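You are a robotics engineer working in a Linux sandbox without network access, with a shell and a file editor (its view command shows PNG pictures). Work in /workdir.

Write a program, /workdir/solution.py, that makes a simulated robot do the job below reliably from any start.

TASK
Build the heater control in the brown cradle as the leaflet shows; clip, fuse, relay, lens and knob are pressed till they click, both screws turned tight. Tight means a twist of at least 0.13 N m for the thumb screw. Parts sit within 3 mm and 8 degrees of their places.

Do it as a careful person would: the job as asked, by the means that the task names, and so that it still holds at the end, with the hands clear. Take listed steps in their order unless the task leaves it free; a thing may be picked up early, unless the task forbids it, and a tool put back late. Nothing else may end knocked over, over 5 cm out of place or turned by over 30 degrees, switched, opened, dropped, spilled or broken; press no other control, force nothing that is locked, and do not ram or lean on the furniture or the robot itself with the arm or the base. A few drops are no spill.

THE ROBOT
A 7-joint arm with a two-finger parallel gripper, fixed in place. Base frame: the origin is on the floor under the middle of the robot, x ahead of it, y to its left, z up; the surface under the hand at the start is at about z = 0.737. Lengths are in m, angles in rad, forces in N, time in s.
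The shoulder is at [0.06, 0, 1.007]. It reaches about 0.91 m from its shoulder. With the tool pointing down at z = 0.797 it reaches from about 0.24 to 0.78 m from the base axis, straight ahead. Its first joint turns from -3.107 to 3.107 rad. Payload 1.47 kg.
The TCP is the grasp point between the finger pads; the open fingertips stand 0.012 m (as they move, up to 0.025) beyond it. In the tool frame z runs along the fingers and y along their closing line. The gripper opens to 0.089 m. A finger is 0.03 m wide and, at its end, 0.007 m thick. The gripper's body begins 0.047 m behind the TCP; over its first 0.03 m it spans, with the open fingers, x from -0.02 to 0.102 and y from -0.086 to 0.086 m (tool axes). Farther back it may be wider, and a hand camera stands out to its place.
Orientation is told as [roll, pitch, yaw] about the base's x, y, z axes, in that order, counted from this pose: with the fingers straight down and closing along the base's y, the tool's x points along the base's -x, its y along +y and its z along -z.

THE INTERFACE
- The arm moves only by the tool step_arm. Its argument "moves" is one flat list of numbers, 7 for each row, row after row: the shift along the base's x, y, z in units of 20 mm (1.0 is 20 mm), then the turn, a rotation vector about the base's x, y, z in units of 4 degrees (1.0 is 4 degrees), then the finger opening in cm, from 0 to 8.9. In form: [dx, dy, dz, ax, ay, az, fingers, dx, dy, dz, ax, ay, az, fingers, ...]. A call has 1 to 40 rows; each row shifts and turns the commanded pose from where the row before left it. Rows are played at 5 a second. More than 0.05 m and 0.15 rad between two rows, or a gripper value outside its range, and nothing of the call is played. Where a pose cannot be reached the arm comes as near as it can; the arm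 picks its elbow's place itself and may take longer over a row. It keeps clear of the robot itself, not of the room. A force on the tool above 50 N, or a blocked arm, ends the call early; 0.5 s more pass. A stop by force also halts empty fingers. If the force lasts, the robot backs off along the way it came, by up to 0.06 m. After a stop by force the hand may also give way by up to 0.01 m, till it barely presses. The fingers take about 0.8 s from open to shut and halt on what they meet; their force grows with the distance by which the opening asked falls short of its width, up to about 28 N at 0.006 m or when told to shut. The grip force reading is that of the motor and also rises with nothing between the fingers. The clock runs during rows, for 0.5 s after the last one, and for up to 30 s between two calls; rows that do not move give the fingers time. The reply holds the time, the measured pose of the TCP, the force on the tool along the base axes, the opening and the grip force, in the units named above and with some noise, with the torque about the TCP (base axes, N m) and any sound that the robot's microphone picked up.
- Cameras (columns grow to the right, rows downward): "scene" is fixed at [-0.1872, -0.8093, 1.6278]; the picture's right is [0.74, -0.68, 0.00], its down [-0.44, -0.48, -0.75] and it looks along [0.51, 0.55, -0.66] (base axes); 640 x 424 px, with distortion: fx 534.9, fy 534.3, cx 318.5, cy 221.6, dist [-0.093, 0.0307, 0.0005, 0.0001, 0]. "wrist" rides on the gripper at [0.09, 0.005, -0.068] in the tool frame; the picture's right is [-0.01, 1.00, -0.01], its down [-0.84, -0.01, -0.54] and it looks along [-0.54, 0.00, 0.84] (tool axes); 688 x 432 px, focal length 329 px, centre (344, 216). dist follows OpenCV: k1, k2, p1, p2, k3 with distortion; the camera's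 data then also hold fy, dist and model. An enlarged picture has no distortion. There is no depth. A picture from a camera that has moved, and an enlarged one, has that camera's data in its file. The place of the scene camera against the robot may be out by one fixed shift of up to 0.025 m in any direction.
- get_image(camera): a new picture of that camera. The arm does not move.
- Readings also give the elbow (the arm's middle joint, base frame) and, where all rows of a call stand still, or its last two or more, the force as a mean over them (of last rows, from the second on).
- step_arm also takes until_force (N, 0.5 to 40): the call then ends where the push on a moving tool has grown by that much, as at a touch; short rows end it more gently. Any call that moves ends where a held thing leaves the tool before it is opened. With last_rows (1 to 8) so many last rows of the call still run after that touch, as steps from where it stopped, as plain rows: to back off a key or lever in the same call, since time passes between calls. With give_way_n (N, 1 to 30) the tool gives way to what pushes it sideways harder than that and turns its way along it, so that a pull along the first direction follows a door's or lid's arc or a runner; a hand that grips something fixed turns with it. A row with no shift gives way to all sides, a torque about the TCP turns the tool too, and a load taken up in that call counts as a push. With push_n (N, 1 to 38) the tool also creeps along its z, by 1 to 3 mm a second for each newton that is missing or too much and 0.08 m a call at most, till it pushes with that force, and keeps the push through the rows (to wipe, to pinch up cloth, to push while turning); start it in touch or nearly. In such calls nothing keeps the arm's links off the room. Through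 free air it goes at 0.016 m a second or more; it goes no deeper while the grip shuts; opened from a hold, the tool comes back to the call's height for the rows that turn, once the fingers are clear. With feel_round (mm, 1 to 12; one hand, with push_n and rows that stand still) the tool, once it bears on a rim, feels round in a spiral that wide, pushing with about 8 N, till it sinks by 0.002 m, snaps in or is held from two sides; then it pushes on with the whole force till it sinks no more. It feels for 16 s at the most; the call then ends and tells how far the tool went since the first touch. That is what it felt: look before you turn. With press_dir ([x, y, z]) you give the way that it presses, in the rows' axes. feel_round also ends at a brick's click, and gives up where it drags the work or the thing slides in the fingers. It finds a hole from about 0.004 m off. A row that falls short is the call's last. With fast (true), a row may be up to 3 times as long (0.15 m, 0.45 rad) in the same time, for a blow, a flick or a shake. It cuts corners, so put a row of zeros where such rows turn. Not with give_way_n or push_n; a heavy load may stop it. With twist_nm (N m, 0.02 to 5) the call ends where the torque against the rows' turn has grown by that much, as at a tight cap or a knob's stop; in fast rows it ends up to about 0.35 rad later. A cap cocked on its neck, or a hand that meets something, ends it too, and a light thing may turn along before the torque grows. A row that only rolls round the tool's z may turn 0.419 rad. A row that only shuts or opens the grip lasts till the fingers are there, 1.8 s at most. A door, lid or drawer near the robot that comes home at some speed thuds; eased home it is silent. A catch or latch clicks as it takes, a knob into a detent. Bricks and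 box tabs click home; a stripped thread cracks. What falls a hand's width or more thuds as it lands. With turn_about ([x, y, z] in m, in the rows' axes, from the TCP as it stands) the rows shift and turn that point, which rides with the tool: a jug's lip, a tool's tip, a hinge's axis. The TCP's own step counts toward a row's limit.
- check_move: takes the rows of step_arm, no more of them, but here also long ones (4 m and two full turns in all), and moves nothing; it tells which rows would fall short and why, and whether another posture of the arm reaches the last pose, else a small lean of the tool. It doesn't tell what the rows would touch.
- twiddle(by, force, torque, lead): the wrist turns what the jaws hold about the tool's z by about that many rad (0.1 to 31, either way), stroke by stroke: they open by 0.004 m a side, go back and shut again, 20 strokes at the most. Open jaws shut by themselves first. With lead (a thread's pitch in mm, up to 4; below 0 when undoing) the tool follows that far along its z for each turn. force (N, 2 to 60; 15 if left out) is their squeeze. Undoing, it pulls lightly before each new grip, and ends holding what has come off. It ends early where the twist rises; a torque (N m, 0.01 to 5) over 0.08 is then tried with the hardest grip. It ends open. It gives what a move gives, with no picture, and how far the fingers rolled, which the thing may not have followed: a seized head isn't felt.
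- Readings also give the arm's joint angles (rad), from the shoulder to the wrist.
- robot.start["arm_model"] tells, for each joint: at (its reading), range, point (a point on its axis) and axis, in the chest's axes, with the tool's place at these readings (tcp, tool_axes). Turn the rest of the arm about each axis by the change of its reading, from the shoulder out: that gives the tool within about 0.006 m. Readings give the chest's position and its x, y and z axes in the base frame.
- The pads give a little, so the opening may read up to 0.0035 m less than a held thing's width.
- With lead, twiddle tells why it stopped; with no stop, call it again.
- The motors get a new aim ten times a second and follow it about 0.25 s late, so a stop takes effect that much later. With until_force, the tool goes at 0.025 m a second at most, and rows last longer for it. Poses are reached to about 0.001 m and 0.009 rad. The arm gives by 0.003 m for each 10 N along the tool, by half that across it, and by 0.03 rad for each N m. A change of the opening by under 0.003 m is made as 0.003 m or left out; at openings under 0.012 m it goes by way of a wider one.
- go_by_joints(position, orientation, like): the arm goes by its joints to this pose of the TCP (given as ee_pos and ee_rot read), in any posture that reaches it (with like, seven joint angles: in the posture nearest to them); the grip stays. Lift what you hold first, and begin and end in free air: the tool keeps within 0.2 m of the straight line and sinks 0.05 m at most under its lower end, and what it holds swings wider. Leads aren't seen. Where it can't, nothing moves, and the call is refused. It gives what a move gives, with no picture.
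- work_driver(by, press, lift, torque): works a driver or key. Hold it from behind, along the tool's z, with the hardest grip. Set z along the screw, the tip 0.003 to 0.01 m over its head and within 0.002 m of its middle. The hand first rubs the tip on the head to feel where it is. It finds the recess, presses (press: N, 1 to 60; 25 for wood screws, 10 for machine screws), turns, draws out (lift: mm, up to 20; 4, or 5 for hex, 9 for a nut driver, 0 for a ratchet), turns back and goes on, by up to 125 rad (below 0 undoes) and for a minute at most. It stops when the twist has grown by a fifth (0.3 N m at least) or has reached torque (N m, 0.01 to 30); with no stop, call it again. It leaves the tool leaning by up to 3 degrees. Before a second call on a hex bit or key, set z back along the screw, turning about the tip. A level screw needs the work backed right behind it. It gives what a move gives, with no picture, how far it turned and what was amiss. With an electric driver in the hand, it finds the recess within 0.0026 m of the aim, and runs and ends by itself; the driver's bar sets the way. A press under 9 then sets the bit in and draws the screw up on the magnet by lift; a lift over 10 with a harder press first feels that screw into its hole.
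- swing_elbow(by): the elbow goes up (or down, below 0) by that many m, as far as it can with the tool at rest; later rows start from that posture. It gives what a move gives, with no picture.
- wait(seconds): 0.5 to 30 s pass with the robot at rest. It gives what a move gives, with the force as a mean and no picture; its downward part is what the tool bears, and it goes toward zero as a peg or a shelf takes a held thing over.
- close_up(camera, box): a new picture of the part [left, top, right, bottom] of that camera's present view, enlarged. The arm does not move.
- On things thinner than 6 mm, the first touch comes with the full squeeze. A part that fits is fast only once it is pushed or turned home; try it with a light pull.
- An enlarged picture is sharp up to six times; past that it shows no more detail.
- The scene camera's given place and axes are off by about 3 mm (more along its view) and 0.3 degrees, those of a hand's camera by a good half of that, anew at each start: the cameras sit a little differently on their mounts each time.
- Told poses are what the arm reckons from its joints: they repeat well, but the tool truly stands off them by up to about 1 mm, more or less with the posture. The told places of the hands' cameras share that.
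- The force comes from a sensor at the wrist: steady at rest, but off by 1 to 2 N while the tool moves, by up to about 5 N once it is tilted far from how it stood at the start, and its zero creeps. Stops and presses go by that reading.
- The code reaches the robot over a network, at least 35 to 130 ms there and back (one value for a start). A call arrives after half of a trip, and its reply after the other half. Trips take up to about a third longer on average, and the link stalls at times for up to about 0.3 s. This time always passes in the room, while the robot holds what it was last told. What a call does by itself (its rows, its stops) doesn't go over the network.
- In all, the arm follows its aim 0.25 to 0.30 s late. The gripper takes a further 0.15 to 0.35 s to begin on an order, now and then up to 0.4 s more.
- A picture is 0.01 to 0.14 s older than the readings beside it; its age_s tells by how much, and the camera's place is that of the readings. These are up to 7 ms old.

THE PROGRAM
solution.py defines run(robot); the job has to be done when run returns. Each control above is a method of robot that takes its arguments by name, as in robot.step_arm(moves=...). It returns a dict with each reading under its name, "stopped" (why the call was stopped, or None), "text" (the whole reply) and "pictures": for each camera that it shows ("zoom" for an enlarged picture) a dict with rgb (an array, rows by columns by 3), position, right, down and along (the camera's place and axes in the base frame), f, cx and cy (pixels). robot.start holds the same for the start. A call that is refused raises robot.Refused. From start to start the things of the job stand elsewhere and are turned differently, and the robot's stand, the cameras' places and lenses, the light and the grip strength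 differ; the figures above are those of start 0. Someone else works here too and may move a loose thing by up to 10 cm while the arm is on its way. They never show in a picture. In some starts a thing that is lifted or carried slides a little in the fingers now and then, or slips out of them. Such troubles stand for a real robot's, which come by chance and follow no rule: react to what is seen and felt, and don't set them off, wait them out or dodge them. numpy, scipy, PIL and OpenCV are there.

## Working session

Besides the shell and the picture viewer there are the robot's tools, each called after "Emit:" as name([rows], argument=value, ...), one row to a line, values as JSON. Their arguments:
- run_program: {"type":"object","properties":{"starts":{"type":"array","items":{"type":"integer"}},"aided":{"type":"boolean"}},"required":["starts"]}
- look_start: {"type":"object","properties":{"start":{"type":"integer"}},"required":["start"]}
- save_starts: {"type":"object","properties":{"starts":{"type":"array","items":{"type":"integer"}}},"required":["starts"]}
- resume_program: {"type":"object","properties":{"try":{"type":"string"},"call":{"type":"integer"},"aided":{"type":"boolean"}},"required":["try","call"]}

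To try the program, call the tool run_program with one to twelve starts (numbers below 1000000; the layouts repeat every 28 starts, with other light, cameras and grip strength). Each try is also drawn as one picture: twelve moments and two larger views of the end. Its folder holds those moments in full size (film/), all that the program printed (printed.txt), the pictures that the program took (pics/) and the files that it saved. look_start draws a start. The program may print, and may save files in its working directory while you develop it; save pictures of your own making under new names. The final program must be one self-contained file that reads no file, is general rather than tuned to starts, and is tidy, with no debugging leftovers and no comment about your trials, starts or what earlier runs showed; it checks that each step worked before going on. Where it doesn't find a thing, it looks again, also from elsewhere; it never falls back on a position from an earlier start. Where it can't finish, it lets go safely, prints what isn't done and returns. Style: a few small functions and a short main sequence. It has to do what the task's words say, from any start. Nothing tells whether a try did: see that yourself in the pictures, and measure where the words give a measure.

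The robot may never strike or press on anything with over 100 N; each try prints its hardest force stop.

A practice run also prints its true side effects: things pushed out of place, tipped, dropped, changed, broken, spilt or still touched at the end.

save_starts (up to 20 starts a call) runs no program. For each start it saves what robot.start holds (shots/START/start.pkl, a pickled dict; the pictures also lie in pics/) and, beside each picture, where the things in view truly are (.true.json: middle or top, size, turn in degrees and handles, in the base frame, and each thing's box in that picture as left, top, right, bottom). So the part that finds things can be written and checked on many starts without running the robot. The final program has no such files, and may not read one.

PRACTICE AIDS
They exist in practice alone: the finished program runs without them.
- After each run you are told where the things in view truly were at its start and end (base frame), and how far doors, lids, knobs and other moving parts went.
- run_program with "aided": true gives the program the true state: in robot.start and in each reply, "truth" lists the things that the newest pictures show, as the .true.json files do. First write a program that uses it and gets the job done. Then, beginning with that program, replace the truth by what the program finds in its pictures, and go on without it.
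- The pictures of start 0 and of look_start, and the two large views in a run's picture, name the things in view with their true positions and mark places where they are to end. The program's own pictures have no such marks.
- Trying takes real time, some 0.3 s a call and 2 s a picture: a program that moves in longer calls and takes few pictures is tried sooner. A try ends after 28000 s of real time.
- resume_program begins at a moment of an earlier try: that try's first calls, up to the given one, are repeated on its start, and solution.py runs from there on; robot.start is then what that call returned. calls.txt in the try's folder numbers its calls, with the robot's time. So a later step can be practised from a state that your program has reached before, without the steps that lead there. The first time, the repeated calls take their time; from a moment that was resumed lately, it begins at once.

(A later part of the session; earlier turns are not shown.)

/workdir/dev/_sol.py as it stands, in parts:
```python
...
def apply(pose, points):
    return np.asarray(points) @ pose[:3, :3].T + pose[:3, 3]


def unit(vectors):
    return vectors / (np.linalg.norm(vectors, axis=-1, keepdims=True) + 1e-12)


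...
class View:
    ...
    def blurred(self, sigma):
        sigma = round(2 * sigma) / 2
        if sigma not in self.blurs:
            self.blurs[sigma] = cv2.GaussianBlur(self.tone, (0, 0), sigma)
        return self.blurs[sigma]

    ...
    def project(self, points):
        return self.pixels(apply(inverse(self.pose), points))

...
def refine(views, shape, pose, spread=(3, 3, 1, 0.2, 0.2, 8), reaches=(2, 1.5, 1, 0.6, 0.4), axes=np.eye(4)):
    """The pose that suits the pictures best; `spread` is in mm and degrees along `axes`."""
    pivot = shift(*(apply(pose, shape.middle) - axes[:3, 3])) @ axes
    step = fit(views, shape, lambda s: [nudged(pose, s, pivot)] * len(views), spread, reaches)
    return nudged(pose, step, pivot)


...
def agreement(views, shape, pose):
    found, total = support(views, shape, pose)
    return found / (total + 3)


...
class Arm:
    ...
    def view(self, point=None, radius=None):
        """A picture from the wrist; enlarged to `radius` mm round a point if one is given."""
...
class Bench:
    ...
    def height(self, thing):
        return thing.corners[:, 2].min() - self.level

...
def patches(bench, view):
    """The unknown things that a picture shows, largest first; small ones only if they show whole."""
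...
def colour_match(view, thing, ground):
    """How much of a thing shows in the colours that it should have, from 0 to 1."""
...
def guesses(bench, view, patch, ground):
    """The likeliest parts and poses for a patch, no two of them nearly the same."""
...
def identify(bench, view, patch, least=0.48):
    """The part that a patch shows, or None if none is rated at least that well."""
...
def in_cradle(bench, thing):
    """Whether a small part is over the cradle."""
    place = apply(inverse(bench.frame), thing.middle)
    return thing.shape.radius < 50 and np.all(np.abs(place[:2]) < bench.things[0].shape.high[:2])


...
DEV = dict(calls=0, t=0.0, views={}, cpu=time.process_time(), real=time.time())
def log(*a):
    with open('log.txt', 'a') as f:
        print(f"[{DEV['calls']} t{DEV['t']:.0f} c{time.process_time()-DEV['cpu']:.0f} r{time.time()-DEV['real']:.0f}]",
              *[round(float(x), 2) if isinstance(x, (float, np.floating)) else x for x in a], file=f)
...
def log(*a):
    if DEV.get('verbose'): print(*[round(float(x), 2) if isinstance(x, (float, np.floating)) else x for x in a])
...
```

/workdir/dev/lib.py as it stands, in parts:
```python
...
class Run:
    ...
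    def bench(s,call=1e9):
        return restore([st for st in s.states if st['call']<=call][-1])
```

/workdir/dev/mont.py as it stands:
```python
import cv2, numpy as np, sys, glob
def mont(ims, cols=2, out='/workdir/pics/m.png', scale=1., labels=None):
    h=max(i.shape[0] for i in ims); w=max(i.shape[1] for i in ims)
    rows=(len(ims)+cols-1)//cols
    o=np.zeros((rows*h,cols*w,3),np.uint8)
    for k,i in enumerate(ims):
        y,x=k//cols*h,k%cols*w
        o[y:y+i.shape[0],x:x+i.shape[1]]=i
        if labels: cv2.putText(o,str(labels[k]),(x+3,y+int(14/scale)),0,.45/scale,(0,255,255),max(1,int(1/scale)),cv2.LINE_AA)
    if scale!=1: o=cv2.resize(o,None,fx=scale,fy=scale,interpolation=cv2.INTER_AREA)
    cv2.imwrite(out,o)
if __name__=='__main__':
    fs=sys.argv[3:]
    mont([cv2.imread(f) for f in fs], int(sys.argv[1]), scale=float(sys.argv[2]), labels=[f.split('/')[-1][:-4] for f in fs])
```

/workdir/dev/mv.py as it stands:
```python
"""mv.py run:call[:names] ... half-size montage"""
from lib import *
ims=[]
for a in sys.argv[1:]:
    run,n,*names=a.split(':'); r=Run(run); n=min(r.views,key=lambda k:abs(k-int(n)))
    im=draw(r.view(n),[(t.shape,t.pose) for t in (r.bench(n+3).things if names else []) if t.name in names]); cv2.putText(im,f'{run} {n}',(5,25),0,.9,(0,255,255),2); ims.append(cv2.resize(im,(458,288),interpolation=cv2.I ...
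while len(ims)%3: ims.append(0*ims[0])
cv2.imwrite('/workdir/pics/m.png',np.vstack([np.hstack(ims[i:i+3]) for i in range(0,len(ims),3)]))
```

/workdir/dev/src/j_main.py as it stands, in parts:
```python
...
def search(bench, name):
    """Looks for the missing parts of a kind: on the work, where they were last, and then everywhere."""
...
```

```bash
cd /workdir/dev; ./lg 042_start16 0 'settle|identify|host|SAVE' | cut -c1-170 | head -90; grep -n "50 N\|force on the tool" /workdir/runs/042_start1[47]/text.txt | cut -c1-300 | head
```

```text
32 cal [-2.17 1.91 -1.6 .02 -.09 .04 .42 -.18 -1.11 -1.83 .08 -.03 -.01] [.72 .83 .75 .81 .72 .82 .82 .86 .85 .85 .82 .85]
69 rack 65 [np.float64(0.84), np.float64(0.57)] [269.24 -79.59 -.03] [-. -.02 -.02]
77 level [40. 80. 24.41] .09 [-.8 -.6 3.9]
77 FOUND 20 of 20 ['relay', 'fuse', 'screw', 'screw']
81 aside terminal merit .63 w 8.0 mid [-. -. 21.9] | f/l [-250. -.] lift 3.9 gap 8 tw 106 | f/l [-240. -.] lift .0 gap 8 tw 101
84 take terminal 84 .88 foot 5.98 [. -. 1.] [-.33 .18 -.]
87 shut 8.0 8.02 [-.42 -.38 .44] [-.5 .5 .4]
88 hold terminal 88 .87 [-.05 .41 -.] [-.02 .01 .05] 8.0
91 put [-.27 .67 .09] [-.2 .9 .3]
95 aside chassis merit .27 w 58.1 mid [4.3 . 16.2] | f/l [-60. 40.] lift 1.5 gap 8 tw -89 | f/l [-150. 40.] lift .0 gap 8 tw 120
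98 take chassis 98 .88 foot -.16 [-. -. 1.] [-.22 .07 -.]
101 shut 58.0 58.14 [.35 -.03 .23] [-.5 .5 .2]
102 hold chassis 102 .87 [.11 -.23 .01] [-.07 -.19 -.04] 58.0
105 put [-.08 -.61 .34] [-.3 .7 1.4]
109 grip chassis merit .92 w 58.1 mid [-. . 10.2] | f/l [-150. .] lift .0 gap 8 tw 59 | f/l [-230. -.] lift 6.7 gap 8 tw 95
111 take chassis 111 .4 foot -.23 [. -. 1.] [.98 .3 .01]
114 shut 58.0 58.14 [.42 -.35 .32] [-.5 . -.1]
115 hold chassis 115 .46 [1.54 -.03 -.01] [-.04 .01 .09] 58.0
118 hold chassis 118 .46 [. .64 -.33] [. -.13 -.01] 58.0
121 down 0 [.57 .83 5.21] [-.4 .4 .9]
123 down 1 [.72 .82 2.74] [-1.6 -.5 6.1]
132 touch [.02 -.35 3.43]
146 press False [-.48 -.35 3.03] [-7. -5.9 41.1] [-7.49 -6.16 -26.]
154 touch [-.58 .15 3.43]
168 press False [-1.08 .15 3.03] [-5.7 -5. 40.5] [-7.99 -5.5 -25.93]
169 TROUBLE the chassis does not go home
171 there chassis 171 .47 .93
171 seat chassis [-.16 .8 -6.01] .01
175 touch [.63 .23 3.16]
189 press False [.13 .13 2.66] [-7.3 -5.8 41.5] [-6.57 -5.64 -26.17]
197 touch [.63 .63 3.26]
211 press False [.63 .23 2.76] [-7. -6. 41.4] [-5.68 -5.02 -25.95]
212 TROUBLE the chassis does not go home
214 there cut-out 214 .42 1.0
214 aside cut-out merit .90 w 9.0 mid [.3 . 27.9] | f/l [-140. -5.] lift 7.4 gap 8 tw 8 | f/l [-120. -5.] lift .0 gap 8 tw 6
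216 take cut-out 216 .44 foot 5.85 [-.02 .01 1.] [.26 . -.]
219 shut .0 9.02 [-.84 .05 -.28] [-.4 .5 .4]
220 TROUBLE the jaws missed the cut-out
222 there cut-out 222 .42 1.0
222 aside cut-out merit .92 w 9.0 mid [.3 . 27.9] | f/l [-140. -5.] lift 7.4 gap 8 tw 8 | f/l [-120. -5.] lift .0 gap 8 tw 6
224 take cut-out 224 .55 foot 5.85 [.03 -. 1.] [-.21 -.18 -.]
227 shut .0 9.02 [-.44 .46 -.01] [-.4 .7 -.2]
228 TROUBLE the jaws missed the cut-out
230 there cut-out 230 .46 1.0
230 aside cut-out merit .92 w 9.0 mid [.3 . 27.9] | f/l [-141. -5.] lift 7.4 gap 8 tw 9 | f/l [-120. -5.] lift .0 gap 8 tw 6
232 take cut-out 232 .49 foot 5.91 [.02 -. 1.] [-.28 .17 -.]
235 shut .0 9.02 [.08 -.17 .25] [-.1 .2 -.1]
236 TROUBLE the jaws missed the cut-out
238 there cut-out 238 .44 1.0
238 aside cut-out merit .92 w 9.0 mid [.3 . 27.8] | f/l [-141. -5.] lift 7.4 gap 8 tw 9 | f/l [-120. -5.] lift .0 gap 8 tw 6
240 take cut-out 240 .56 foot 5.74 [.06 -.01 1.] [-.52 .81 -.]
243 shut .0 9.02 [-.32 .09 .37] [-.1 .4 .1]
244 TROUBLE the jaws missed the cut-out
246 there cut-out 246 .49 1.0
246 aside cut-out merit .92 w 9.0 mid [.2 . 27.8] | f/l [-141. -5.] lift 7.3 gap 8 tw 9 | f/l [-120. -5.] lift .0 gap 8 tw 6
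248 take cut-out 248 .56 foot 5.74 [.05 -.01 1.] [-.37 .02 -.01]
251 shut .0 9.02 [-.31 .42 -.11] [-.3 .4 .2]
252 TROUBLE the jaws missed the cut-out
254 there cut-out 254 .4 1.0
254 aside cut-out merit .92 w 9.0 mid [.2 . 27.8] | f/l [-140. -5.] lift 7.3 gap 8 tw 8 | f/l [-120. -5.] lift .0 gap 8 tw 6
256 take cut-out 256 .42 foot 5.91 [.03 -.01 1.] [-.13 -1.94 -.01]
259 shut .0 9.02 [.1 .12 .36] [. .2 .2]
260 TROUBLE the jaws missed the cut-out
262 there cut-out 262 .35 1.0
262 TROUBLE the cut-out is not where it was
271 there chassis 271 .83 .97
271 seat chassis [-.63 .01 -.08] .3
275 touch [.93 .23 -.04]
275 press False [.93 .23 -.04] [-.8 -.4 3.6] [. . .]
277 there chassis 277 .86 .85
277 seat chassis [-.41 .35 .01] .07
281 there cut-out 281 .42 1.0
283 fish cut-out 16 [-47.27 .93 41.18] [-.18 -.36 .33]
284 pinched .0 [.1 .6 .4]
287 fallen 279 287 .07
297 grip block merit .48 w 42.1 mid [-6. . 25.1] | f/l [-206. .] lift .0 gap 8 tw 107 | f/l [-230. -.] lift 7.3 gap 8 tw 100
299 take block 299 .96 foot -.0 [. -. 1.] [-.29 -.02 -.]
302 shut 42.0 42.1 [.15 .23 -.43] [-.1 .5 .4]
303 hold block 303 .94 [-.64 .34 -.] [.08 -.12 -.18] 42.0
306 hold block 306 .89 [. .25 .83] [.03 -.35 -.01] 42.0
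309 down 0 [-.39 .54 1.52] [-.4 -.6 4.7]
318 touch [.54 .22 -.11]
318 press False [.54 .22 -.11] [-.3 .5 .8] [. . .]
320 there block 320 .91 1.0
320 seat block [.73 .27 .09] .2
324 grip terminal merit .49 w 8.0 mid [-6. . 22.8] | f/l [-242. .] lift .0 gap 8 tw 102 | f/l [-230. .] lift 4.9 gap 8 tw 99
326 take terminal 326 .9 foot -.0 [. -. 1.] [-.24 .14 -.]
329 shut 8.0 8.02 [.02 .48 .15] [-.3 .5 .1]
330 hold terminal 330 .91 [-.55 .17 -.] [-.02 .05 .05] 8.0
333 hold terminal 333 .89 [-. .15 .1] [-.02 -.13 .04] 8.0
/workdir/runs/042_start14/text.txt:837:stopped in row 12: the force on the tool changed by as much as was asked; the commanded pose now lies on the row's line, as far along as the tool got
/workdir/runs/042_start14/text.txt:1339:stopped in row 6: the force on the tool changed by as much as was asked; the commanded pose now lies on the row's line, as far along as the tool got
/workdir/runs/042_start14/text.txt:1420:stopped in row 5: the force on the tool changed by as much as was asked; the commanded pose now lies on the row's line, as far along as the tool got
/workdir/runs/042_start14/text.txt:2204:stopped in row 6: the force on the tool changed by as much as was asked; the commanded pose now lies on the row's line, as far along as the tool got
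/workdir/runs/042_start14/text.txt:2231:stopped in row 6: the force on the tool changed by as much as was asked; the commanded pose now lies on the row's line, as far along as the tool got
/workdir/runs/042_start14/text.txt:2429:stopped in row 10: the force on the tool changed by as much as was asked; the commanded pose now lies on the row's line, as far along as the tool got
/workdir/runs/042_start14/text.txt:2720:stopped in row 5: the force on the tool changed by as much as was asked; the commanded pose now lies on the row's line, as far along as the tool got
/workdir/runs/042_start14/text.txt:3254:stopped in row 10: the force on the tool changed by as much as was asked; the commanded pose now lies on the row's line, as far along as the tool got
/workdir/runs/042_start14/text.txt:3519:stopped in row 5: the force on the tool changed by as much as was asked; the commanded pose now lies on the row's line, as far along as the tool got
/workdir/runs/042_start14/text.txt:3787:stopped in row 10: the force on the tool changed by as much as was asked; the commanded pose now lies on the row's line, as far along as the tool got
```

```bash
cd /workdir/dev; ./lg 042_start19 0 'settle|host|SAVE' | cut -c1-170 | tail -52 | head -24; python3 - <<'EOF'
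import cv2,numpy as np
ims=[cv2.imread(f'/workdir/runs/042_start{s}/pics/000_scene.png') for s in (16,19)]
cv2.imwrite('/workdir/pics/m.png',np.hstack(ims))
EOF
```

```text
100 identify 100 225
115 identify 115 284 terminal [-. -. 1.] -0 [.91 .87 .97 1.] terminal [-. -. 1.] -0 [.91 .86 .97 1.]
116 identify 116 273 terminal [-. -. 1.] -0 [.9 .85 .93 1.] terminal [-. -. 1.] -0 [.89 .84 .93 1.]
119 identify 119 202 terminal [-. -. 1.] -0 [.92 .87 .97 1.] terminal [-. -. 1.] -0 [.92 .87 .97 1.]
120 identify 120 245 terminal [-. -. 1.] -0 [.91 .83 .97 1.] terminal [. -. 1.] -0 [.89 .81 .97 .99]
121 identify 121 31
121 identify 121 27
121 identify 121 20
131 level [. 80. 24.41] .52 [-.5 . 2.4]
131 FOUND 19 of 20 ['relay', 'fuse', 'screw', 'clip', 'terminal', 'screw']
135 identify 135 94 lamp [. -. 1.] 6 [.61 .75 .93 .73]
135 there terminal 135 .43 .88
135 aside terminal NONE
137 there lamp 137 .57 .95
137 TROUBLE the terminal cannot be gripped
139 there lamp 139 .59 .95
139 aside lamp NONE
141 there terminal 141 .41 .87
141 TROUBLE the lamp cannot be gripped
143 there lamp 143 .6 1.0
143 aside lamp NONE
145 there terminal 145 .43 .86
145 TROUBLE the lamp cannot be gripped
147 there lamp 147 .57 .95
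```

```bash
cd /workdir/dev; grep -E "identify (95|109|171|214) " /workdir/runs/042_start16/log.txt | cut -c1-200; grep -E "^\[[0-9]{2} .*identify.*(lamp|terminal)" /workdir/runs/042_start19/log.txt | cut -c1-200; grep -h "^stopped" /workdir/runs/042_start1[47]/text.txt | cut -c16-90 | sort | uniq -c; python3 mv.py 042_start16:109 042_start16:111:chassis 042_start16:171 042_start19:135:terminal 042_start19:139:lamp 042_start19:133
```

```text
[95 t161 c32 r179] identify 95 12539 chassis [-0. -0.  1.] -0 [0.86 0.89 0.98 0.97] chassis [0. 0. 1.] -0 [0.71 0.49 0.98 0.99]
[109 t192 c34 r203] identify 109 9860 chassis [0. 0. 1.] -1 [0.61 0.37 0.85 0.99]
[109 t192 c35 r203] identify 109 567
[109 t192 c35 r204] identify 109 289 cut-out [ 0. -0.  1.] 0 [0.56 0.38 0.79 1.  ] cut-out [-0.  0.  1.] 0 [0.56 0.39 0.79 1.  ]
[109 t192 c36 r205] identify 109 271
[109 t192 c36 r205] identify 109 235
[109 t192 c37 r206] identify 109 114
[109 t192 c37 r206] identify 109 115 terminal [-0.  0.  1.] -0 [0.38 0.51 0.79 0.53]
[171 t268 c39 r268] identify 171 551 cut-out [ 0. -0.  1.] 12 [0.36 0.38 0.44 1.  ]
[171 t268 c41 r270] identify 171 276 cut-out [0. 1. 0.] 27 [0.4  0.36 0.58 0.9 ]
[171 t268 c42 r271] identify 171 259
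[171 t268 c43 r274] identify 171 483 cut-out [ 0. -0.  1.] 6 [0.62 0.46 0.79 1.  ] cut-out [-0.  0.  1.] 6 [0.61 0.47 0.78 1.  ]
[171 t268 c44 r275] identify 171 181
[171 t268 c45 r277] identify 171 77
[171 t268 c46 r278] identify 171 59
[171 t268 c47 r279] identify 171 52
[171 t268 c48 r282] identify 171 43
[171 t268 c49 r283] identify 171 29
[171 t268 c50 r285] identify 171 551 cut-out [ 0. -0.  1.] 12 [0.36 0.38 0.44 1.  ]
[171 t268 c51 r286] identify 171 276 cut-out [0. 1. 0.] 27 [0.4  0.36 0.58 0.9 ]
[171 t268 c52 r287] identify 171 259
[171 t268 c53 r289] identify 171 188
[171 t268 c54 r290] identify 171 108
[171 t268 c55 r291] identify 171 59
[171 t268 c56 r292] identify 171 52
[171 t268 c57 r293] identify 171 43
[171 t268 c58 r294] identify 171 43
[171 t268 c59 r295] identify 171 29
[171 t268 c60 r297] identify 171 21
[49 t79 c13 r79] identify 49 106 terminal [ 0. -0. -1.] 28 [0.67 0.52 0.74 0.98] terminal [ 0.  0. -1.] 28 [0.66 0.55 0.8  0.93]
[56 t92 c20 r107] identify 56 221 terminal [0. 0. 1.] -0 [0.88 0.81 0.92 0.99] terminal [0. 0. 1.] -0 [0.84 0.73 0.91 0.98]
[56 t92 c21 r110] identify 56 97 terminal [ 0. -0.  1.] -0 [0.76 0.72 0.7  0.97] terminal [0. 0. 1.] -0 [0.75 0.69 0.69 0.97]
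[57 t92 c22 r114] identify 57 283 terminal [0. 0. 1.] -0 [0.91 0.89 0.97 1.  ] terminal [-0.  0.  1.] -0 [0.9  0.88 0.97 0.98]
[58 t92 c23 r117] identify 58 208 terminal [-0.  0.  1.] -0 [0.91 0.88 0.96 0.99] terminal [0. 0. 1.] -0 [0.91 0.87 0.96 0.99]
[86 t141 c29 r158] identify 86 89 terminal [ 0. -0.  1.] 0 [0.86 0.81 0.81 1.  ] terminal [-0. -0.  1.] 0 [0.85 0.81 0.81 0.99]
[87 t141 c29 r160] identify 87 198 terminal [-0. -0.  1.] -0 [0.9  0.85 0.96 0.98] terminal [ 0. -0.  1.] -0 [0.9  0.85 0.96 0.98]
[92 t147 c31 r166] identify 92 199 terminal [ 0. -0.  1.] -0 [0.91 0.89 0.95 0.99] terminal [ 0. -0.  1.] -0 [0.9  0.88 0.95 0.99]
[93 t147 c32 r168] identify 93 124 terminal [0. 0. 1.] -0 [0.91 0.83 0.95 1.  ] terminal [0. 0. 1.] -0 [0.9  0.84 0.95 0.98]
     13 10: the force on the tool changed by as much as was asked; the commanded po
      1 11: the force on the tool changed by as much as was asked; the commanded po
      1 12: the force on the tool changed by as much as was asked; the commanded po
      1 13: the force on the tool changed by as much as was asked; the commanded po
      2 1: the force on the tool passed its limit at 50 N (the readings are from af
     17 5: the force on the tool changed by as much as was asked; the commanded pos
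      4 6: the force on the tool changed by as much as was asked; the commanded pos
      3 9: the force on the tool changed by as much as was asked; the commanded pos
      4 ist at the wrist rose to the torque asked for
```

View /workdir/pics/m.png

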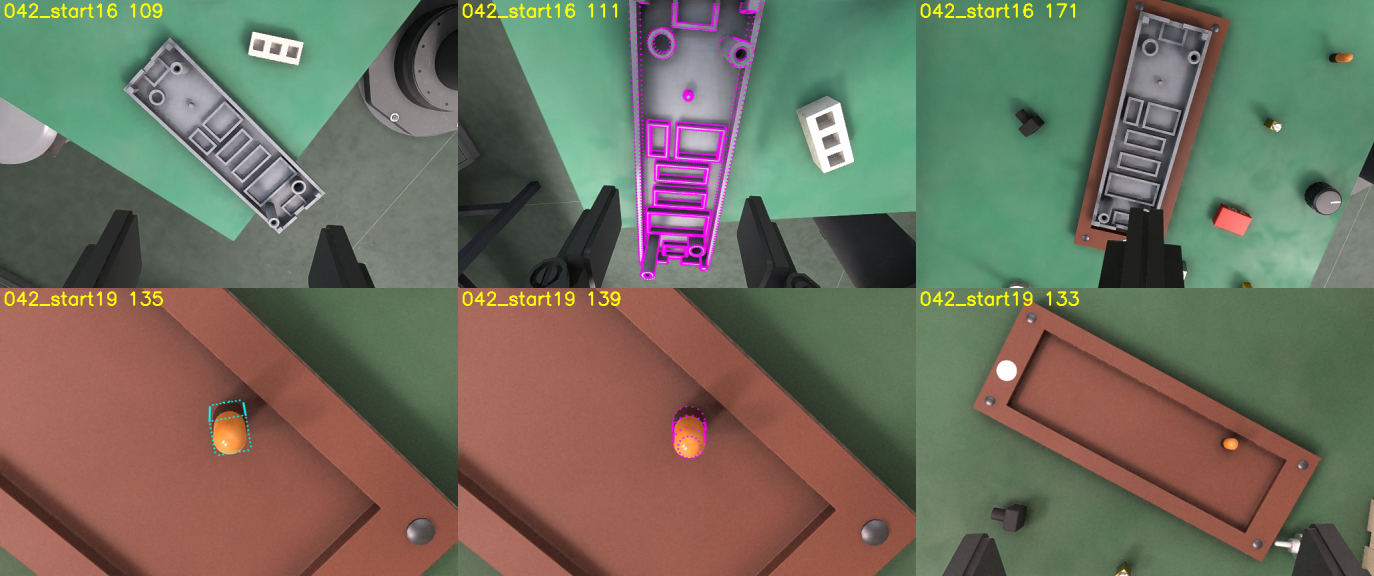

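```bash
cd /workdir/dev; cat > t_.py <<'EOF'
from lib import *
import _sol
r=Run('042_start19'); b=r.bench(131); b.things=[t for t in b.things if not in_cradle(b,t) or t.fixed]
for n in (49,135,139):
    v=r.view(n); p=patches(b,v)[0]; ground=np.median(v.tone[p.plain][::7].mean(1))
    for t in guesses(b,v,p,ground):
        t.pose=refine([v],t.shape,t.pose,(3,3,.3,.2,.2,10),(1.6,1.2,.8,.6))
        if t.name in('lamp',) and t.pose[2,2]>.9:
            print(n,t.name,t.pose[2,:3],b.height(t),agreement([v],t.shape,t.pose),colour_match(v,t,ground))
            for z in (3,7,12,18,23):
                px=np.int32(v.project(apply(t.pose,z*Z)+3.5*unit((v.eye-t.middle)*(1,1,0)))); R,G,B=v.blurred(1.)[px[1],px[0]]; print('   ',z,np.array([R-G,G-B,(R+G+B)/3-ground]))
DEV['verbose']=1; v=r.view(49); identify(b,v,patches(b,v)[0])
EOF
python3 t_.py; for s in 14 17; do n=$(grep -B14 "passed its limit" /workdir/runs/042_start$s/text.txt | grep "===" | tail -1 | cut -d' ' -f2); ./tx 042_start$s $((n-3)) $((n+1)) 200; ./lg 042_start$s $((n-15)) | head -8; done
```

```text
49 lamp [ 0. -0.  1.] 6.096083265081006 0.7066237989617582 0.7279454107109312
    3 [ 0.44  0.18 -0.51]
    7 [ 0.48  0.36 -0.23]
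    12 [0.47 0.44 0.09]
    18 [0.49 0.61 0.29]
    23 [0.47 0.65 0.35]
135 lamp [ 0. -0.  1.] 6.114935349325151 0.758915326825299 0.7226885744778428
    3 [ 0.42  0.2  -0.78]
    7 [ 0.35  0.14 -0.71]
    12 [ 0.54  0.63 -0.14]
    18 [ 0.5   0.66 -0.07]
    23 [0.5  0.67 0.03]
139 lamp [0. 0. 1.] 6.116519279544832 0.7677712135772379 0.7276301009061938
    3 [ 0.41  0.18 -0.77]
    7 [ 0.35  0.11 -0.67]
    12 [ 0.55  0.63 -0.21]
    18 [ 0.52  0.65 -0.09]
    23 [0.49 0.66 0.02]
identify 49 106 terminal [ 0.  0. -1.] 28 [0.67 0.53 0.74 0.98] terminal [ 0.  0. -1.] 28 [0.66 0.54 0.8  0.93]

=== 530  {} 1   time: 864.6 pos: [0.4561 0.331 0.8005] rot: [0.002 0.007 -2.395] F: [-6.2 -5.0 25.1] w: 0.0 ff: 22.2 q: [0.159 0.456 0.564 2.044 -0.36 0.733 0.201] 
=== 531  {} 1   time: 865.5 pos: [0.4556 0.3307 0.8001] rot: [0.002 0.009 -2.393] F: [-6.1 -5.2 27.9] w: 0.0 ff: 22.6 q: [0.159 0.454 0.564 2.047 -0.361 0.728 0.201] 
=== 532  {} 1   time: 866.3 pos: [0.4554 0.3305 0.8] rot: [0.002 0.012 -2.393] F: [-5.9 -5.1 29.5] w: 0.0 ff: 22.4 q: [0.157 0.45 0.564 2.053 -0.363 0.723 0.201] 
=== 533  {} 1   time: 867.3 pos: [0.4553 0.3302 0.7979] rot: [0.002 0.01 -2.393] F: [-0.1 -0.6 0.6] w: 0.0 ff: 21.9 q: [0.159 0.452 0.56 2.054 -0.363 0.717 0.201] stops so far: 1 the hardest at 50 N s
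=== 534  {} 4   time: 868.8 pos: [0.4557 0.3305 0.8204] rot: [0.002 0.002 -2.393] F: [0.1 0.0 -0.5] w: 0.0 ff: 21.4 q: [0.143 0.412 0.585 2.035 -0.321 0.78 0.171] stops so far: 1 the hardest at 50 N 

520 settle [-.26 .46 .14] [-. -.11 -.06]
521 settle [-.26 .36 -.06] [-. -.11 -.06]
522 settle [.24 -.04 -.16] [-. -.11 -.06]
523 touch [.44 .56 3.24]
533 press False [-.46 -.34 .14] [-.1 -.6 .6] [-.51 -.33 -2.99]
535 there grommet 535 .84 1.0
535 seat grommet [.32 -.15 .05] .62
539 grip plunger merit .88 w 8.4 mid [3. . 29.2] | f/l [-250. .] lift .0 gap 8 tw 91 | f/l [-207. .] lift .0 gap 8 tw 85

=== 467  {} 1   time: 736.2 pos: [0.4862 -0.123 0.7946] rot: [0.0 0.007 -3.089] F: [-6.3 2.1 23.5] w: 0.0 ff: 21.8 q: [-0.117 0.211 -0.162 2.344 0.068 0.583 -0.384] 
=== 468  {} 1   time: 737.2 pos: [0.486 -0.1231 0.7945] rot: [0.005 0.01 -3.089] F: [-6.5 1.6 26.8] w: 0.0 ff: 21.6 q: [-0.113 0.209 -0.164 2.349 0.061 0.576 -0.377] 
=== 469  {} 1   time: 738.1 pos: [0.486 -0.1231 0.7945] rot: [0.003 0.01 -3.091] F: [-7.3 1.9 28.9] w: 0.0 ff: 22.3 q: [-0.113 0.209 -0.164 2.349 0.061 0.574 -0.377] 
=== 470  {} 1   time: 739.1 pos: [0.4855 -0.1229 0.7925] rot: [0.005 0.01 -3.091] F: [-1.2 0.4 2.2] w: 0.0 ff: 22.2 q: [-0.113 0.211 -0.164 2.354 0.061 0.567 -0.375] stops so far: 1 the hardest at 50 
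=== 471  {} 4   time: 740.6 pos: [0.4866 -0.1229 0.8146] rot: [0.0 0.003 -3.091] F: [-0.1 0.1 0.3] w: 0.0 ff: 22.5 q: [-0.11 0.164 -0.169 2.334 0.047 0.644 -0.365] stops so far: 1 the hardest at 50 N 

458 settle [-.22 .77 .21] [.11 -.11 -.06]
459 settle [.28 -.43 -.09] [.11 -.11 -.06]
460 settle [.08 -.33 .01] [.11 -.11 -.06]
461 touch [.08 -.23 2.61]
470 press False [-.72 -.23 .11] [-1.2 .4 2.2] [-.74 -.16 -2.39]
472 there grommet 472 .88 .98
472 seat grommet [.45 .03 .04] .56
476 grip plunger merit .80 w 7.8 mid [.7 -. 29.1] | f/l [-189. -10.] lift .0 gap 8 tw -23 | f/l [-87. -10.] lift 1.3 gap 8 tw -70
```

```bash
cd /workdir/dev; cat > t_.py <<'EOF'
import glob,re,collections,numpy as np
A=collections.defaultdict(list); D=collections.defaultdict(list)
for f in sorted(glob.glob('/workdir/runs/03[1-9]*/log.txt')+glob.glob('/workdir/runs/04*/log.txt')):
    name=None; last=None
    for l in open(f):
        if m:=re.search(r' take (\S+) \d+ (\S+)',l): name=m[1]; A[name].append(float(m[2])); last=None
        if m:=re.search(r' down (\d+) \[\s*\S+\s+\S+\s+([-\d.]+)',l): last=float(m[2])
        if (m:=re.search(r' touch \[\s*\S+\s+\S+\s+([-\d.]+)',l)) and last:
            if last>1.8 and name!='grommet': D[name].append((f[14:25],round(last,1),round(float(m[1]),1)))
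            last=None
for k in A: print(k,np.sort(A[k])[:6],np.median(A[k]))
for k in D: print(k,D[k])
EOF
python3 t_.py
```

```text
chassis [0.39 0.4  0.5  0.61 0.67 0.67] 0.86
block [0.62 0.62 0.63 0.64 0.65 0.69] 0.93
terminal [0.45 0.8  0.81 0.81 0.81 0.83] 0.875
cover [0.15 0.39 0.52 0.53 0.56 0.57] 0.83
cut-out [0.42 0.44 0.49 0.55 0.56 0.56] 0.84
clip [0.75 0.81 0.82 0.83 0.83 0.83] 0.91
capacitor [0.86 0.87 0.88 0.88 0.89 0.89] 0.93
relay [0.76 0.84 0.85 0.86 0.87 0.88] 0.93
fuse [0.03 0.07 0.76 0.8  0.85 0.86] 0.94
grommet [0.43 0.44 0.47 0.47 0.51 0.52] 0.91
plunger [0.58 0.62 0.77 0.79 0.79 0.8 ] 0.83
spindle [0.69 0.69 0.71 0.75 0.77 0.78] 0.83
lamp [0.73 0.75 0.75 0.76 0.76 0.76] 0.79
screw [0.42 0.58 0.72 0.74 0.75 0.75] 0.83
lens [0.15 0.65 0.75 0.75 0.75 0.75] 0.8
knob [0.04 0.39 0.64 0.69 0.72 0.78] 0.86
capacitor [('032_start4/', 2.4, 0.3), ('037_start10', 3.4, -0.1), ('038_start2/', 3.4, -0.3), ('042_start15', 3.5, -0.3), ('042_start6/', 2.7, -0.1)]
relay [('032_start4/', 3.1, 1.6), ('032_start6/', 3.0, 1.1), ('034_start5/', 2.3, 1.5), ('037_start8/', 3.1, 1.0), ('038_start1/', 2.0, 1.3), ('042_start15', 3.1, 1.4), ('042_start17', 3.5, 1.2), ('042_start6/', 2.9, 1.4)]
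chassis [('032_start5/', 2.2, -1.7), ('034_start5/', 2.8, 0.1), ('038_start1/', 3.5, -0.0), ('042_start16', 2.7, 3.4)]
cut-out [('032_start6/', 3.1, -0.5), ('034_start5/', 3.0, 0.2), ('037_start8/', 3.5, -0.3)]
block [('034_start11', 2.9, -0.2), ('042_start14', 3.6, -0.1)]
cover [('034_start5/', 2.8, 0.1)]
fuse [('034_start7/', 3.0, 0.9), ('037_start1/', 2.8, 1.4), ('038_start2/', 2.8, 1.3), ('042_start12', 3.1, 1.1), ('042_start15', 3.4, 1.0)]
spindle [('042_start16', 3.5, -0.2)]
```

```bash
cd /workdir/dev; grep -E " take (chassis|cover|knob|screw|terminal|grommet) [0-9]+ 0\.[345]" /workdir/runs/03[1-9]*/log.txt /workdir/runs/04*/log.txt | cut -c15-150; ./lg 042_start6 0 'settle|identify|host|SAVE' | grep -B4 -A5 "out of reach" | cut -c1-170
```

```text
031_start3/log.txt:[905 t1360 c91 r876]  take screw 905 0.42 foot 16.53 [ 1.   -0.   -0.02] [-0.68 -0.43  0.  ]
032_start1/log.txt:[495 t758 c62 r561]  take cover 495 0.59 foot -0.03 [-0. -0.  1.] [ 0.99 -0.28  0.  ]
032_start1/log.txt:[577 t899 c65 r705]  take cover 577 0.56 foot -0.44 [0. 0. 1.] [0.49 0.45 0.01]
032_start1/log.txt:[657 t1037 c67 r855]  take cover 657 0.58 foot -0.37 [0. 0. 1.] [0.27 0.17 0.01]
034_start11/log.txt:[118 t210 c56 r180]  take chassis 118 0.5 foot 6.12 [0.04 0.07 1.  ] [-2.42  1.67 -0.  ]
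034_start11/log.txt:[309 t577 c159 r484]  take terminal 309 0.45 foot 14.38 [ 1.   -0.    0.02] [-0.84  0.83  0.  ]
034_start5/log.txt:[586 t880 c77 r642]  take cover 586 0.53 foot -0.28 [-0. -0.  1.] [ 1.89 -1.4  -0.  ]
034_start5/log.txt:[627 t951 c80 r691]  take screw 627 0.58 foot 8.37 [ 0.02 -0.    1.  ] [-1.08 -0.03 -0.  ]
036_start11/log.txt:[546 t824 c77 r591]  take cover 546 0.52 foot -0.08 [0. 0. 1.] [-0.05  0.3   0.  ]
037_start1/log.txt:[1002 t1684 c141 r1335]  take grommet 1002 0.47 foot -0.0 [ 0. -0.  1.] [-0.59 -0.3  -0.  ]
037_start1/log.txt:[1362 t2272 c209 r1830]  take cover 1362 0.39 foot -0.09 [0. 0. 1.] [-1.48  3.06  0.  ]
037_start10/log.txt:[857 t1380 c121 r1087]  take grommet 857 0.52 foot -0.0 [0. 0. 1.] [ 0.22 -1.32 -0.  ]
037_start8/log.txt:[929 t1564 c173 r1228]  take grommet 929 0.51 foot -0.0 [0. 0. 1.] [ 1.91 -0.04 -0.  ]
037_start8/log.txt:[1170 t1948 c188 r1553]  take grommet 1170 0.52 foot -0.0 [0. 0. 1.] [ 1.52 -0.86 -0.  ]
037_start8/log.txt:[1196 t1987 c191 r1578]  take grommet 1196 0.43 foot -0.0 [-0.  0.  1.] [ 0.45 -0.74  0.  ]
037_start8/log.txt:[1204 t1998 c192 r1585]  take grommet 1204 0.47 foot -0.0 [-0.  0.  1.] [-1.1  -1.32  0.  ]
037_start8/log.txt:[1212 t2009 c193 r1592]  take grommet 1212 0.44 foot -0.0 [-0.  0.  1.] [-0.92 -2.33  0.  ]
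038_start2/log.txt:[120 t200 c43 r169]  take chassis 120 0.39 foot -0.08 [-0.  0.  1.] [ 0.06 -0.13  0.01]
041_start1/log.txt:[1046 t1732 c33 r1150]  take cover 1046 0.57 foot -0.24 [-0. -0.  1.] [-0.34 -1.14  0.  ]
041_start1/log.txt:[1463 t2808 c67 r2099]  take knob 1463 0.39 foot -0.0 [ 1.  0. -0.] [ 0.99 -1.23  0.  ]
042_start16/log.txt:[111 t198 c38 r210]  take chassis 111 0.4 foot -0.23 [ 0. -0.  1.] [0.98 0.3  0.01]
658 top [-7.26 2.74 11.22] [-.5 -.4 2.]
660 hold screw 660 .77 [-. -.28 -.13] [.02 -.5 -.] 16.8
665 down 0 [.08 -.17 5.44] [-.6 -.3 .9]
666 twiddle [492.5 388.5 814.2] [-.3 .1 .3] 25.5 : 3.997 strokes: 2 None
669 TROUBLE the arm stopped on its way (out of reach)
672 untwist [.73 . . 1.7 . 1.4 -2.54] [.79 -.16 -.05 1.8 -.01 1.5 -2.53]
674 seat screw [.06 -.16 5.96] 1.58
677 twiddle [491.2 388.9 809.9] [-.2 .2 -.1] 25.5 : 12.008 strokes: 5 None
679 twiddle [490.9 388.6 809.8] [-.5 .1 -.2] 25.5 : 12.008 strokes: 5 None
681 twiddle [491.4 388.8 809.7] [-.3 .3 -.2] 25.5 : 12.008 strokes: 5 None
--
721 top [6.91 -1.34 11.01] [-.8 -.3 2.4]
723 hold screw 723 .66 [. -.08 .78] [.03 -.51 .] 16.8
729 down 0 [-.01 .12 5.06] [-.5 -.2 .9]
730 twiddle [552.5 259.9 813.3] [-.1 -.1 .] 25.5 : 3.997 strokes: 2 None
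733 TROUBLE the arm stopped on its way (out of reach)
736 untwist [.49 . . 1.7 . 1.4 -2.49] [.56 -.15 -.07 1.8 -.01 1.49 -2.47]
738 seat screw [-.12 .3 3.05] 1.12
741 twiddle [553.1 258.8 810.] [-.5 .3 .1] 25.5 : 12.008 strokes: 5 None
743 twiddle [553.4 259.3 809.3] [-.3 .4 .1] 25.5 : 12.008 strokes: 5 None
745 twiddle [552.8 260.2 810.3] [-.6 .2 .5] 25.5 : 12.008 strokes: 5 None
```

```bash
cd /workdir/dev; ./tx 042_start6 665 669 420; python3 mv.py 038_start2:120:chassis 037_start1:1362:cover 041_start1:1463 034_start5:586:cover 036_start11:546:cover 041_start1:1461; ./lg 041_start1 1425 'settle|host|SAVE' | cut -c1-150 | head -40
```

```text
=== 665  {'until_force': 10} 10   time: 1020.7 pos: [0.4922 0.3885 0.8145] rot: [-0.005 0.0 1.567] F: [-0.6 -0.3 0.9] w: 0.0168 ff: 27.9 q: [0.499 0.562 0.271 1.749 -0.195 0.853 2.433] stopped in row 10: the force on the tool changed by as much as was asked
=== 666 twiddle {'by': 4 'lead': 0.7 'torque': 0.17 'force': 15} 0   time: 1037.7 pos: [0.4925 0.3885 0.8142] rot: [0.0 0.002 0.726] F: [-0.3 0.1 0.3] mean force: [-0.33 -0.11 0.12] w: 0.0255 ff: 0.1 q: [0.948 0.565 -0.251 1.74 0.178 0.86 3.033] fingers rolled: 3.997 strokes: 2 
=== 667  {} 2   time: 1038.7 pos: [0.4925 0.3885 0.8142] rot: [0.0 0.002 0.726] F: [-0.3 0.1 -0.2] mean force: [-0.29 -0.01 0.09] w: 0.0255 ff: 0.0 q: [0.948 0.565 -0.251 1.74 0.178 0.86 3.033] 
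=== 668  {} 4   time: 1040.0 pos: [0.4928 0.3885 0.8338] rot: [0.0 0.002 0.726] F: [-0.2 -0.1 0.1] w: 0.0255 ff: 0.1 q: [0.953 0.532 -0.258 1.731 0.168 0.901 3.04] 
=== 669  {} 28   time: 1043.1 pos: [0.4928 0.3879 0.8326] rot: [-0.003 -0.002 0.122] F: [-0.3 0.3 0.1] w: 0.0255 ff: 0.0 q: [1.66 1.618 -1.796 1.634 1.602 1.796 3.054] out of reach approached as far as the arm can: row 8 (row 8: joint 7 at its end (1 is at the shoulder); short by 0.001 m and 0.122 rad) 

1427 shut 28.0 29.68 [.28 .24 -.1] [.4 .1 .5]
1428 hold knob 1428 .71 [-.39 .08 -.] [-. . .] 28.0
1431 put [-.03 -.14 .05] [.8 .1 .3]
1435 identify 1435 827 knob [. -. -1.] 19 [.59 .52 .9 1.] knob [. . -1.] 19 [.59 .52 .9 1.]
1435 aside knob merit .80 w 29.7 mid [-. -. 21.1] | f/l [-224. .] lift .0 gap 8 tw 72 | f/l [-210. .] lift .0 gap 8 tw 59
1437 take knob 1437 .81 foot -.0 [. -. -1.] [-.13 -.07 .]
1440 shut 29.6 29.68 [-.27 .25 -.91] [.5 .4 .3]
1441 hold knob 1441 .73 [.13 -.17 .] [.01 .02 .01] 29.6
1444 put [-.28 .48 -.1] [.1 .2 .7]
1448 identify 1448 844 knob [. . -1.] 19 [.71 .77 .92 1.] knob [-. -. -1.] 19 [.71 .77 .92 1.]
1448 aside knob merit .65 w 29.7 mid [-1. -. 21.2] | f/l [-43. -15.] lift .0 gap 8 tw -71 | f/l [-60. 56.] lift .0 gap 8 tw -157
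1450 take knob 1450 .81 foot -.0 [. -. -1.] [.25 .22 -.]
1453 shut 30.0 29.68 [.24 -.11 -.34] [.4 .2 .7]
1454 hold knob 1454 .75 [.23 .55 .] [. .04 -.01] 30.0
1457 put [.64 .38 .4] [.5 .1 .8]
1461 identify 1461 691 knob [1. . .] 15 [.52 .37 .87 1.] knob [1. -. -.] 15 [.5 .42 .87 .93]
1461 aside knob merit .54 w 29.7 mid [-4.3 -. 19.] | f/l [-247. -20.] lift .0 gap 8 tw 59 | f/l [-240. 51.] lift .2 gap 8 tw 155
1463 take knob 1463 .39 foot -.0 [1. . -.] [.99 -1.23 .]
1466 shut 28.0 29.68 [.9 1.08 -.58] [.3 .5 .3]
1467 hold knob 1467 .41 [.92 .8 .] [.02 -.03 .06] 28.0
1470 put [-1. .72 2.91] [.5 .2 .6]
1474 identify 1474 823 knob [. . -1.] 19 [.63 .63 .89 1.] knob [-. . -1.] 19 [.63 .63 .89 1.]
1474 aside knob merit .48 w 29.7 mid [-.3 -. 23.8] | f/l [-115. -15.] lift 2.7 gap 8 tw -22 | f/l [-60. 56.] lift .0 gap 8 tw -157
1476 take knob 1476 .86 foot -.0 [. -. -1.] [.21 .06 -.]
1479 shut 29.6 29.68 [.16 -.45 .62] [.6 .2 .5]
1480 hold knob 1480 .76 [.14 .02 .] [. .05 .] 29.6
1483 put [.43 .44 .56] [.6 .3 .9]
1487 identify 1487 698 knob [1. -. .] 15 [.63 .57 .88 .99] knob [1. -. .] 15 [.57 .52 .88 1.]
1487 aside knob merit .62 w 29.7 mid [-4.3 . 19.] | f/l [-59. -20.] lift .0 gap 8 tw -48 | f/l [-60. 51.] lift .2 gap 8 tw -154
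1489 take knob 1489 .64 foot -.0 [1. -. -.] [-.53 .58 -.]
1492 shut 28.0 29.68 [.01 .16 .07] [.5 .2 .5]
1493 hold knob 1493 .56 [1.37 .27 .] [-.01 -.09 -.03] 28.0
1496 put [-.25 .23 2.01] [.7 .1 .7]
1500 identify 1500 784 knob [-. . 1.] -0 [.87 .81 .89 .99] knob [. . 1.] -0 [.71 .61 .89 .94]
1500 pointer 1500 1004 [91.53 20.23] 1.0 -.26
1500 grip knob merit .78 w 29.7 mid [. . 18.8] | f/l [-129. .] lift .0 gap 8 tw -14 | f/l [-227. .] lift .0 gap 8 tw 81
1502 take knob 1502 .85 foot -.01 [. . 1.] [-.09 -.04 -.]
1505 shut 30.0 29.68 [-.34 -.27 -.03] [.6 .4 .7]
1506 hold knob 1506 .85 [.11 .22 -.] [.04 .09 -.02] 30.0
1506 pointer 1506 841 [82.09 15.83] 1.0 -.5
```

View /workdir/pics/m.png

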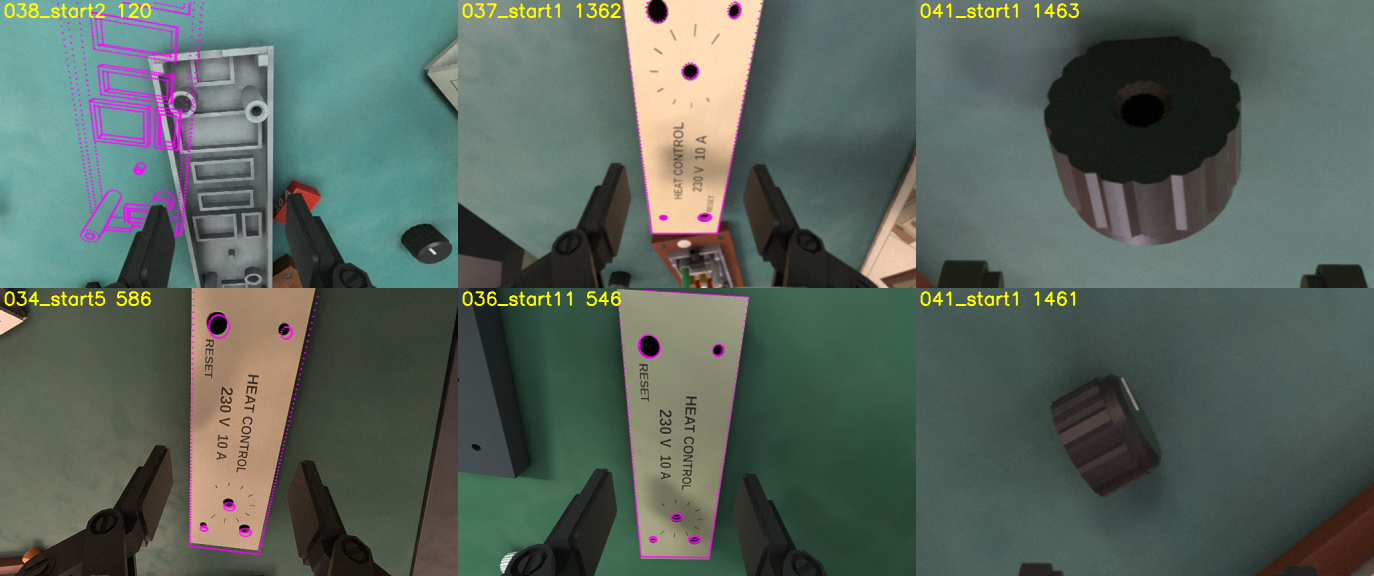

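```bash
cd /workdir/dev; grep -hE " marks (relay|fuse)" /workdir/runs/03[1-9]*/log.txt /workdir/runs/04*/log.txt | sed -E 's/\[[-0-9\. ]+\]://g; s/^\[[^]]*\] marks//' | awk '{m=0;s=0; for(i=3;i<=8;i++){if($i>m){s=m;m=$i}else if($i>s)s=$i}; printf "%s:%s/%s ", substr($1,1,1),m,s}'; echo; grep -E " marks (relay|fuse)" /workdir/runs/03[78]*/log.txt | sed -E 's/\[[-0-9\. ]+\]://g' | cut -c15-130
```

```text
r:15.2/1.4 f:30.8/1.5 r:12.9/2.3 f:28.7/2.1 r:17.6/2.5 f:46.9/2.7 r:19.9/3.2 f:35.3/2.0 r:19.6/2.4 f:34.9/2.3 r:16.2/2.2 f:23.3/3.5 r:10.8/4.0 r:9.8/3.6 f:36.4/3.5 r:20.6/1.2 f:52.6/1.8 r:8.4/1.7 f:32.4/2.0 r:9.1/1.4 f:45.9/1.7 r:13.0/1.3 f:32.0/2.7 f:20.1/2.0 r:17.9/2.7 r:18.0/3.1 f:46.0/3.0 f:22.7/2.7 r:13.4/1.3 r:17.7/1.2 r:17.7/1.1 f:31.0/1.3 f:35.2/1.5 r:20.4/1.4 r:13.5/1.1 f:45.4/1.6 f:14.1/1.6 r:15.2/2.7 r:9.1/2.7 f:45.9/2.9 f:31.3/2.8 r:14.5/2.8 r:17.3/3.0 f:28.1/3.3 f:29.9/2.7 r:13.1/2.1 r:14.7/2.1 f:39.5/2.5 f:54.7/2.2 r:13.0/1.4 f:42.0/2.2 r:13.6/1.4 f:31.9/1.9 r:17.3/2.0 f:33.1/2.0 r:14.0/1.6 f:37.4/2.5 r:19.7/1.4 f:22.9/2.5 r:16.8/1.9 f:23.9/2.6 r:19.9/2.4 f:35.6/2.3 f:33.0/2.1 
037_start1/log.txt:[630 t1047 c105 r852] marks relay 628  1.3  0.0  17.9  2.7  2.1  2.1
037_start1/log.txt:[669 t1117 c108 r901] marks relay 666  1.5  0.0  2.7  2.2  18.0  3.1
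037_start1/log.txt:[725 t1204 c110 r969] marks fuse 722  1.0  0.0  2.4  2.8  3.0  46.0
037_start1/log.txt:[765 t1278 c114 r1019] marks fuse 762  2.2  2.4  2.4  2.7  22.7  0.0
037_start10/log.txt:[539 t852 c73 r676] marks relay 537  0.9  0.0  1.3  1.1  13.4  1.2
037_start10/log.txt:[578 t918 c76 r720] marks relay 575  0.8  0.0  1.1  17.7  1.1  1.2
037_start10/log.txt:[611 t978 c79 r759] marks relay 609  0.8  0.0  1.1  1.0  1.1  17.7
037_start10/log.txt:[663 t1058 c82 r823] marks fuse 661  0.6  0.0  1.1  1.3  31.0  1.0
037_start10/log.txt:[712 t1144 c87 r884] marks fuse 710  1.0  1.0  1.5  0.8  35.2  0.0
037_start8/log.txt:[701 t1176 c131 r933] marks relay 699  0.8  0.0  1.4  20.4  1.1  1.3
037_start8/log.txt:[739 t1247 c134 r981] marks relay 736  0.8  0.0  1.0  13.5  1.1  1.1
037_start8/log.txt:[793 t1331 c137 r1042] marks fuse 790  0.7  0.0  1.3  1.2  45.4  1.6
037_start8/log.txt:[844 t1435 c163 r1132] marks fuse 842  1.1  1.3  1.6  1.2  14.1  0.0
038_start1/log.txt:[515 t851 c78 r653] marks relay 513  1.4  0.0  2.1  2.3  2.7  15.2
038_start1/log.txt:[551 t920 c82 r700] marks relay 549  1.7  2.0  1.7  2.7  9.1  0.0
038_start1/log.txt:[596 t987 c83 r754] marks fuse 594  1.1  0.0  2.5  2.7  2.9  45.9
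038_start1/log.txt:[646 t1109 c132 r867] marks fuse 644  2.4  2.8  1.9  0.0  2.7  31.3
038_start2/log.txt:[543 t881 c109 r706] marks relay 541  1.5  0.0  14.5  1.9  2.8  2.2
038_start2/log.txt:[591 t972 c115 r767] marks relay 589  1.3  0.0  2.5  17.3  2.0  3.0
038_start2/log.txt:[644 t1049 c118 r826] marks fuse 642  2.0  0.0  2.8  2.7  3.3  28.1
038_start2/log.txt:[680 t1115 c121 r867] marks fuse 678  2.4  2.6  2.7  2.3  29.9  0.0
038_start3/log.txt:[630 t1106 c138 r875] marks relay 628  1.3  0.0  1.6  2.1  13.1  1.9
038_start3/log.txt:[678 t1190 c144 r931] marks relay 676  1.4  2.1  14.7  1.9  1.2  0.0
038_start3/log.txt:[742 t1291 c148 r1005] marks fuse 739  1.2  0.0  2.5  1.9  39.5  1.7
038_start3/log.txt:[777 t1356 c152 r1046] marks fuse 775  2.2  1.6  1.7  1.5  54.7  0.0
```

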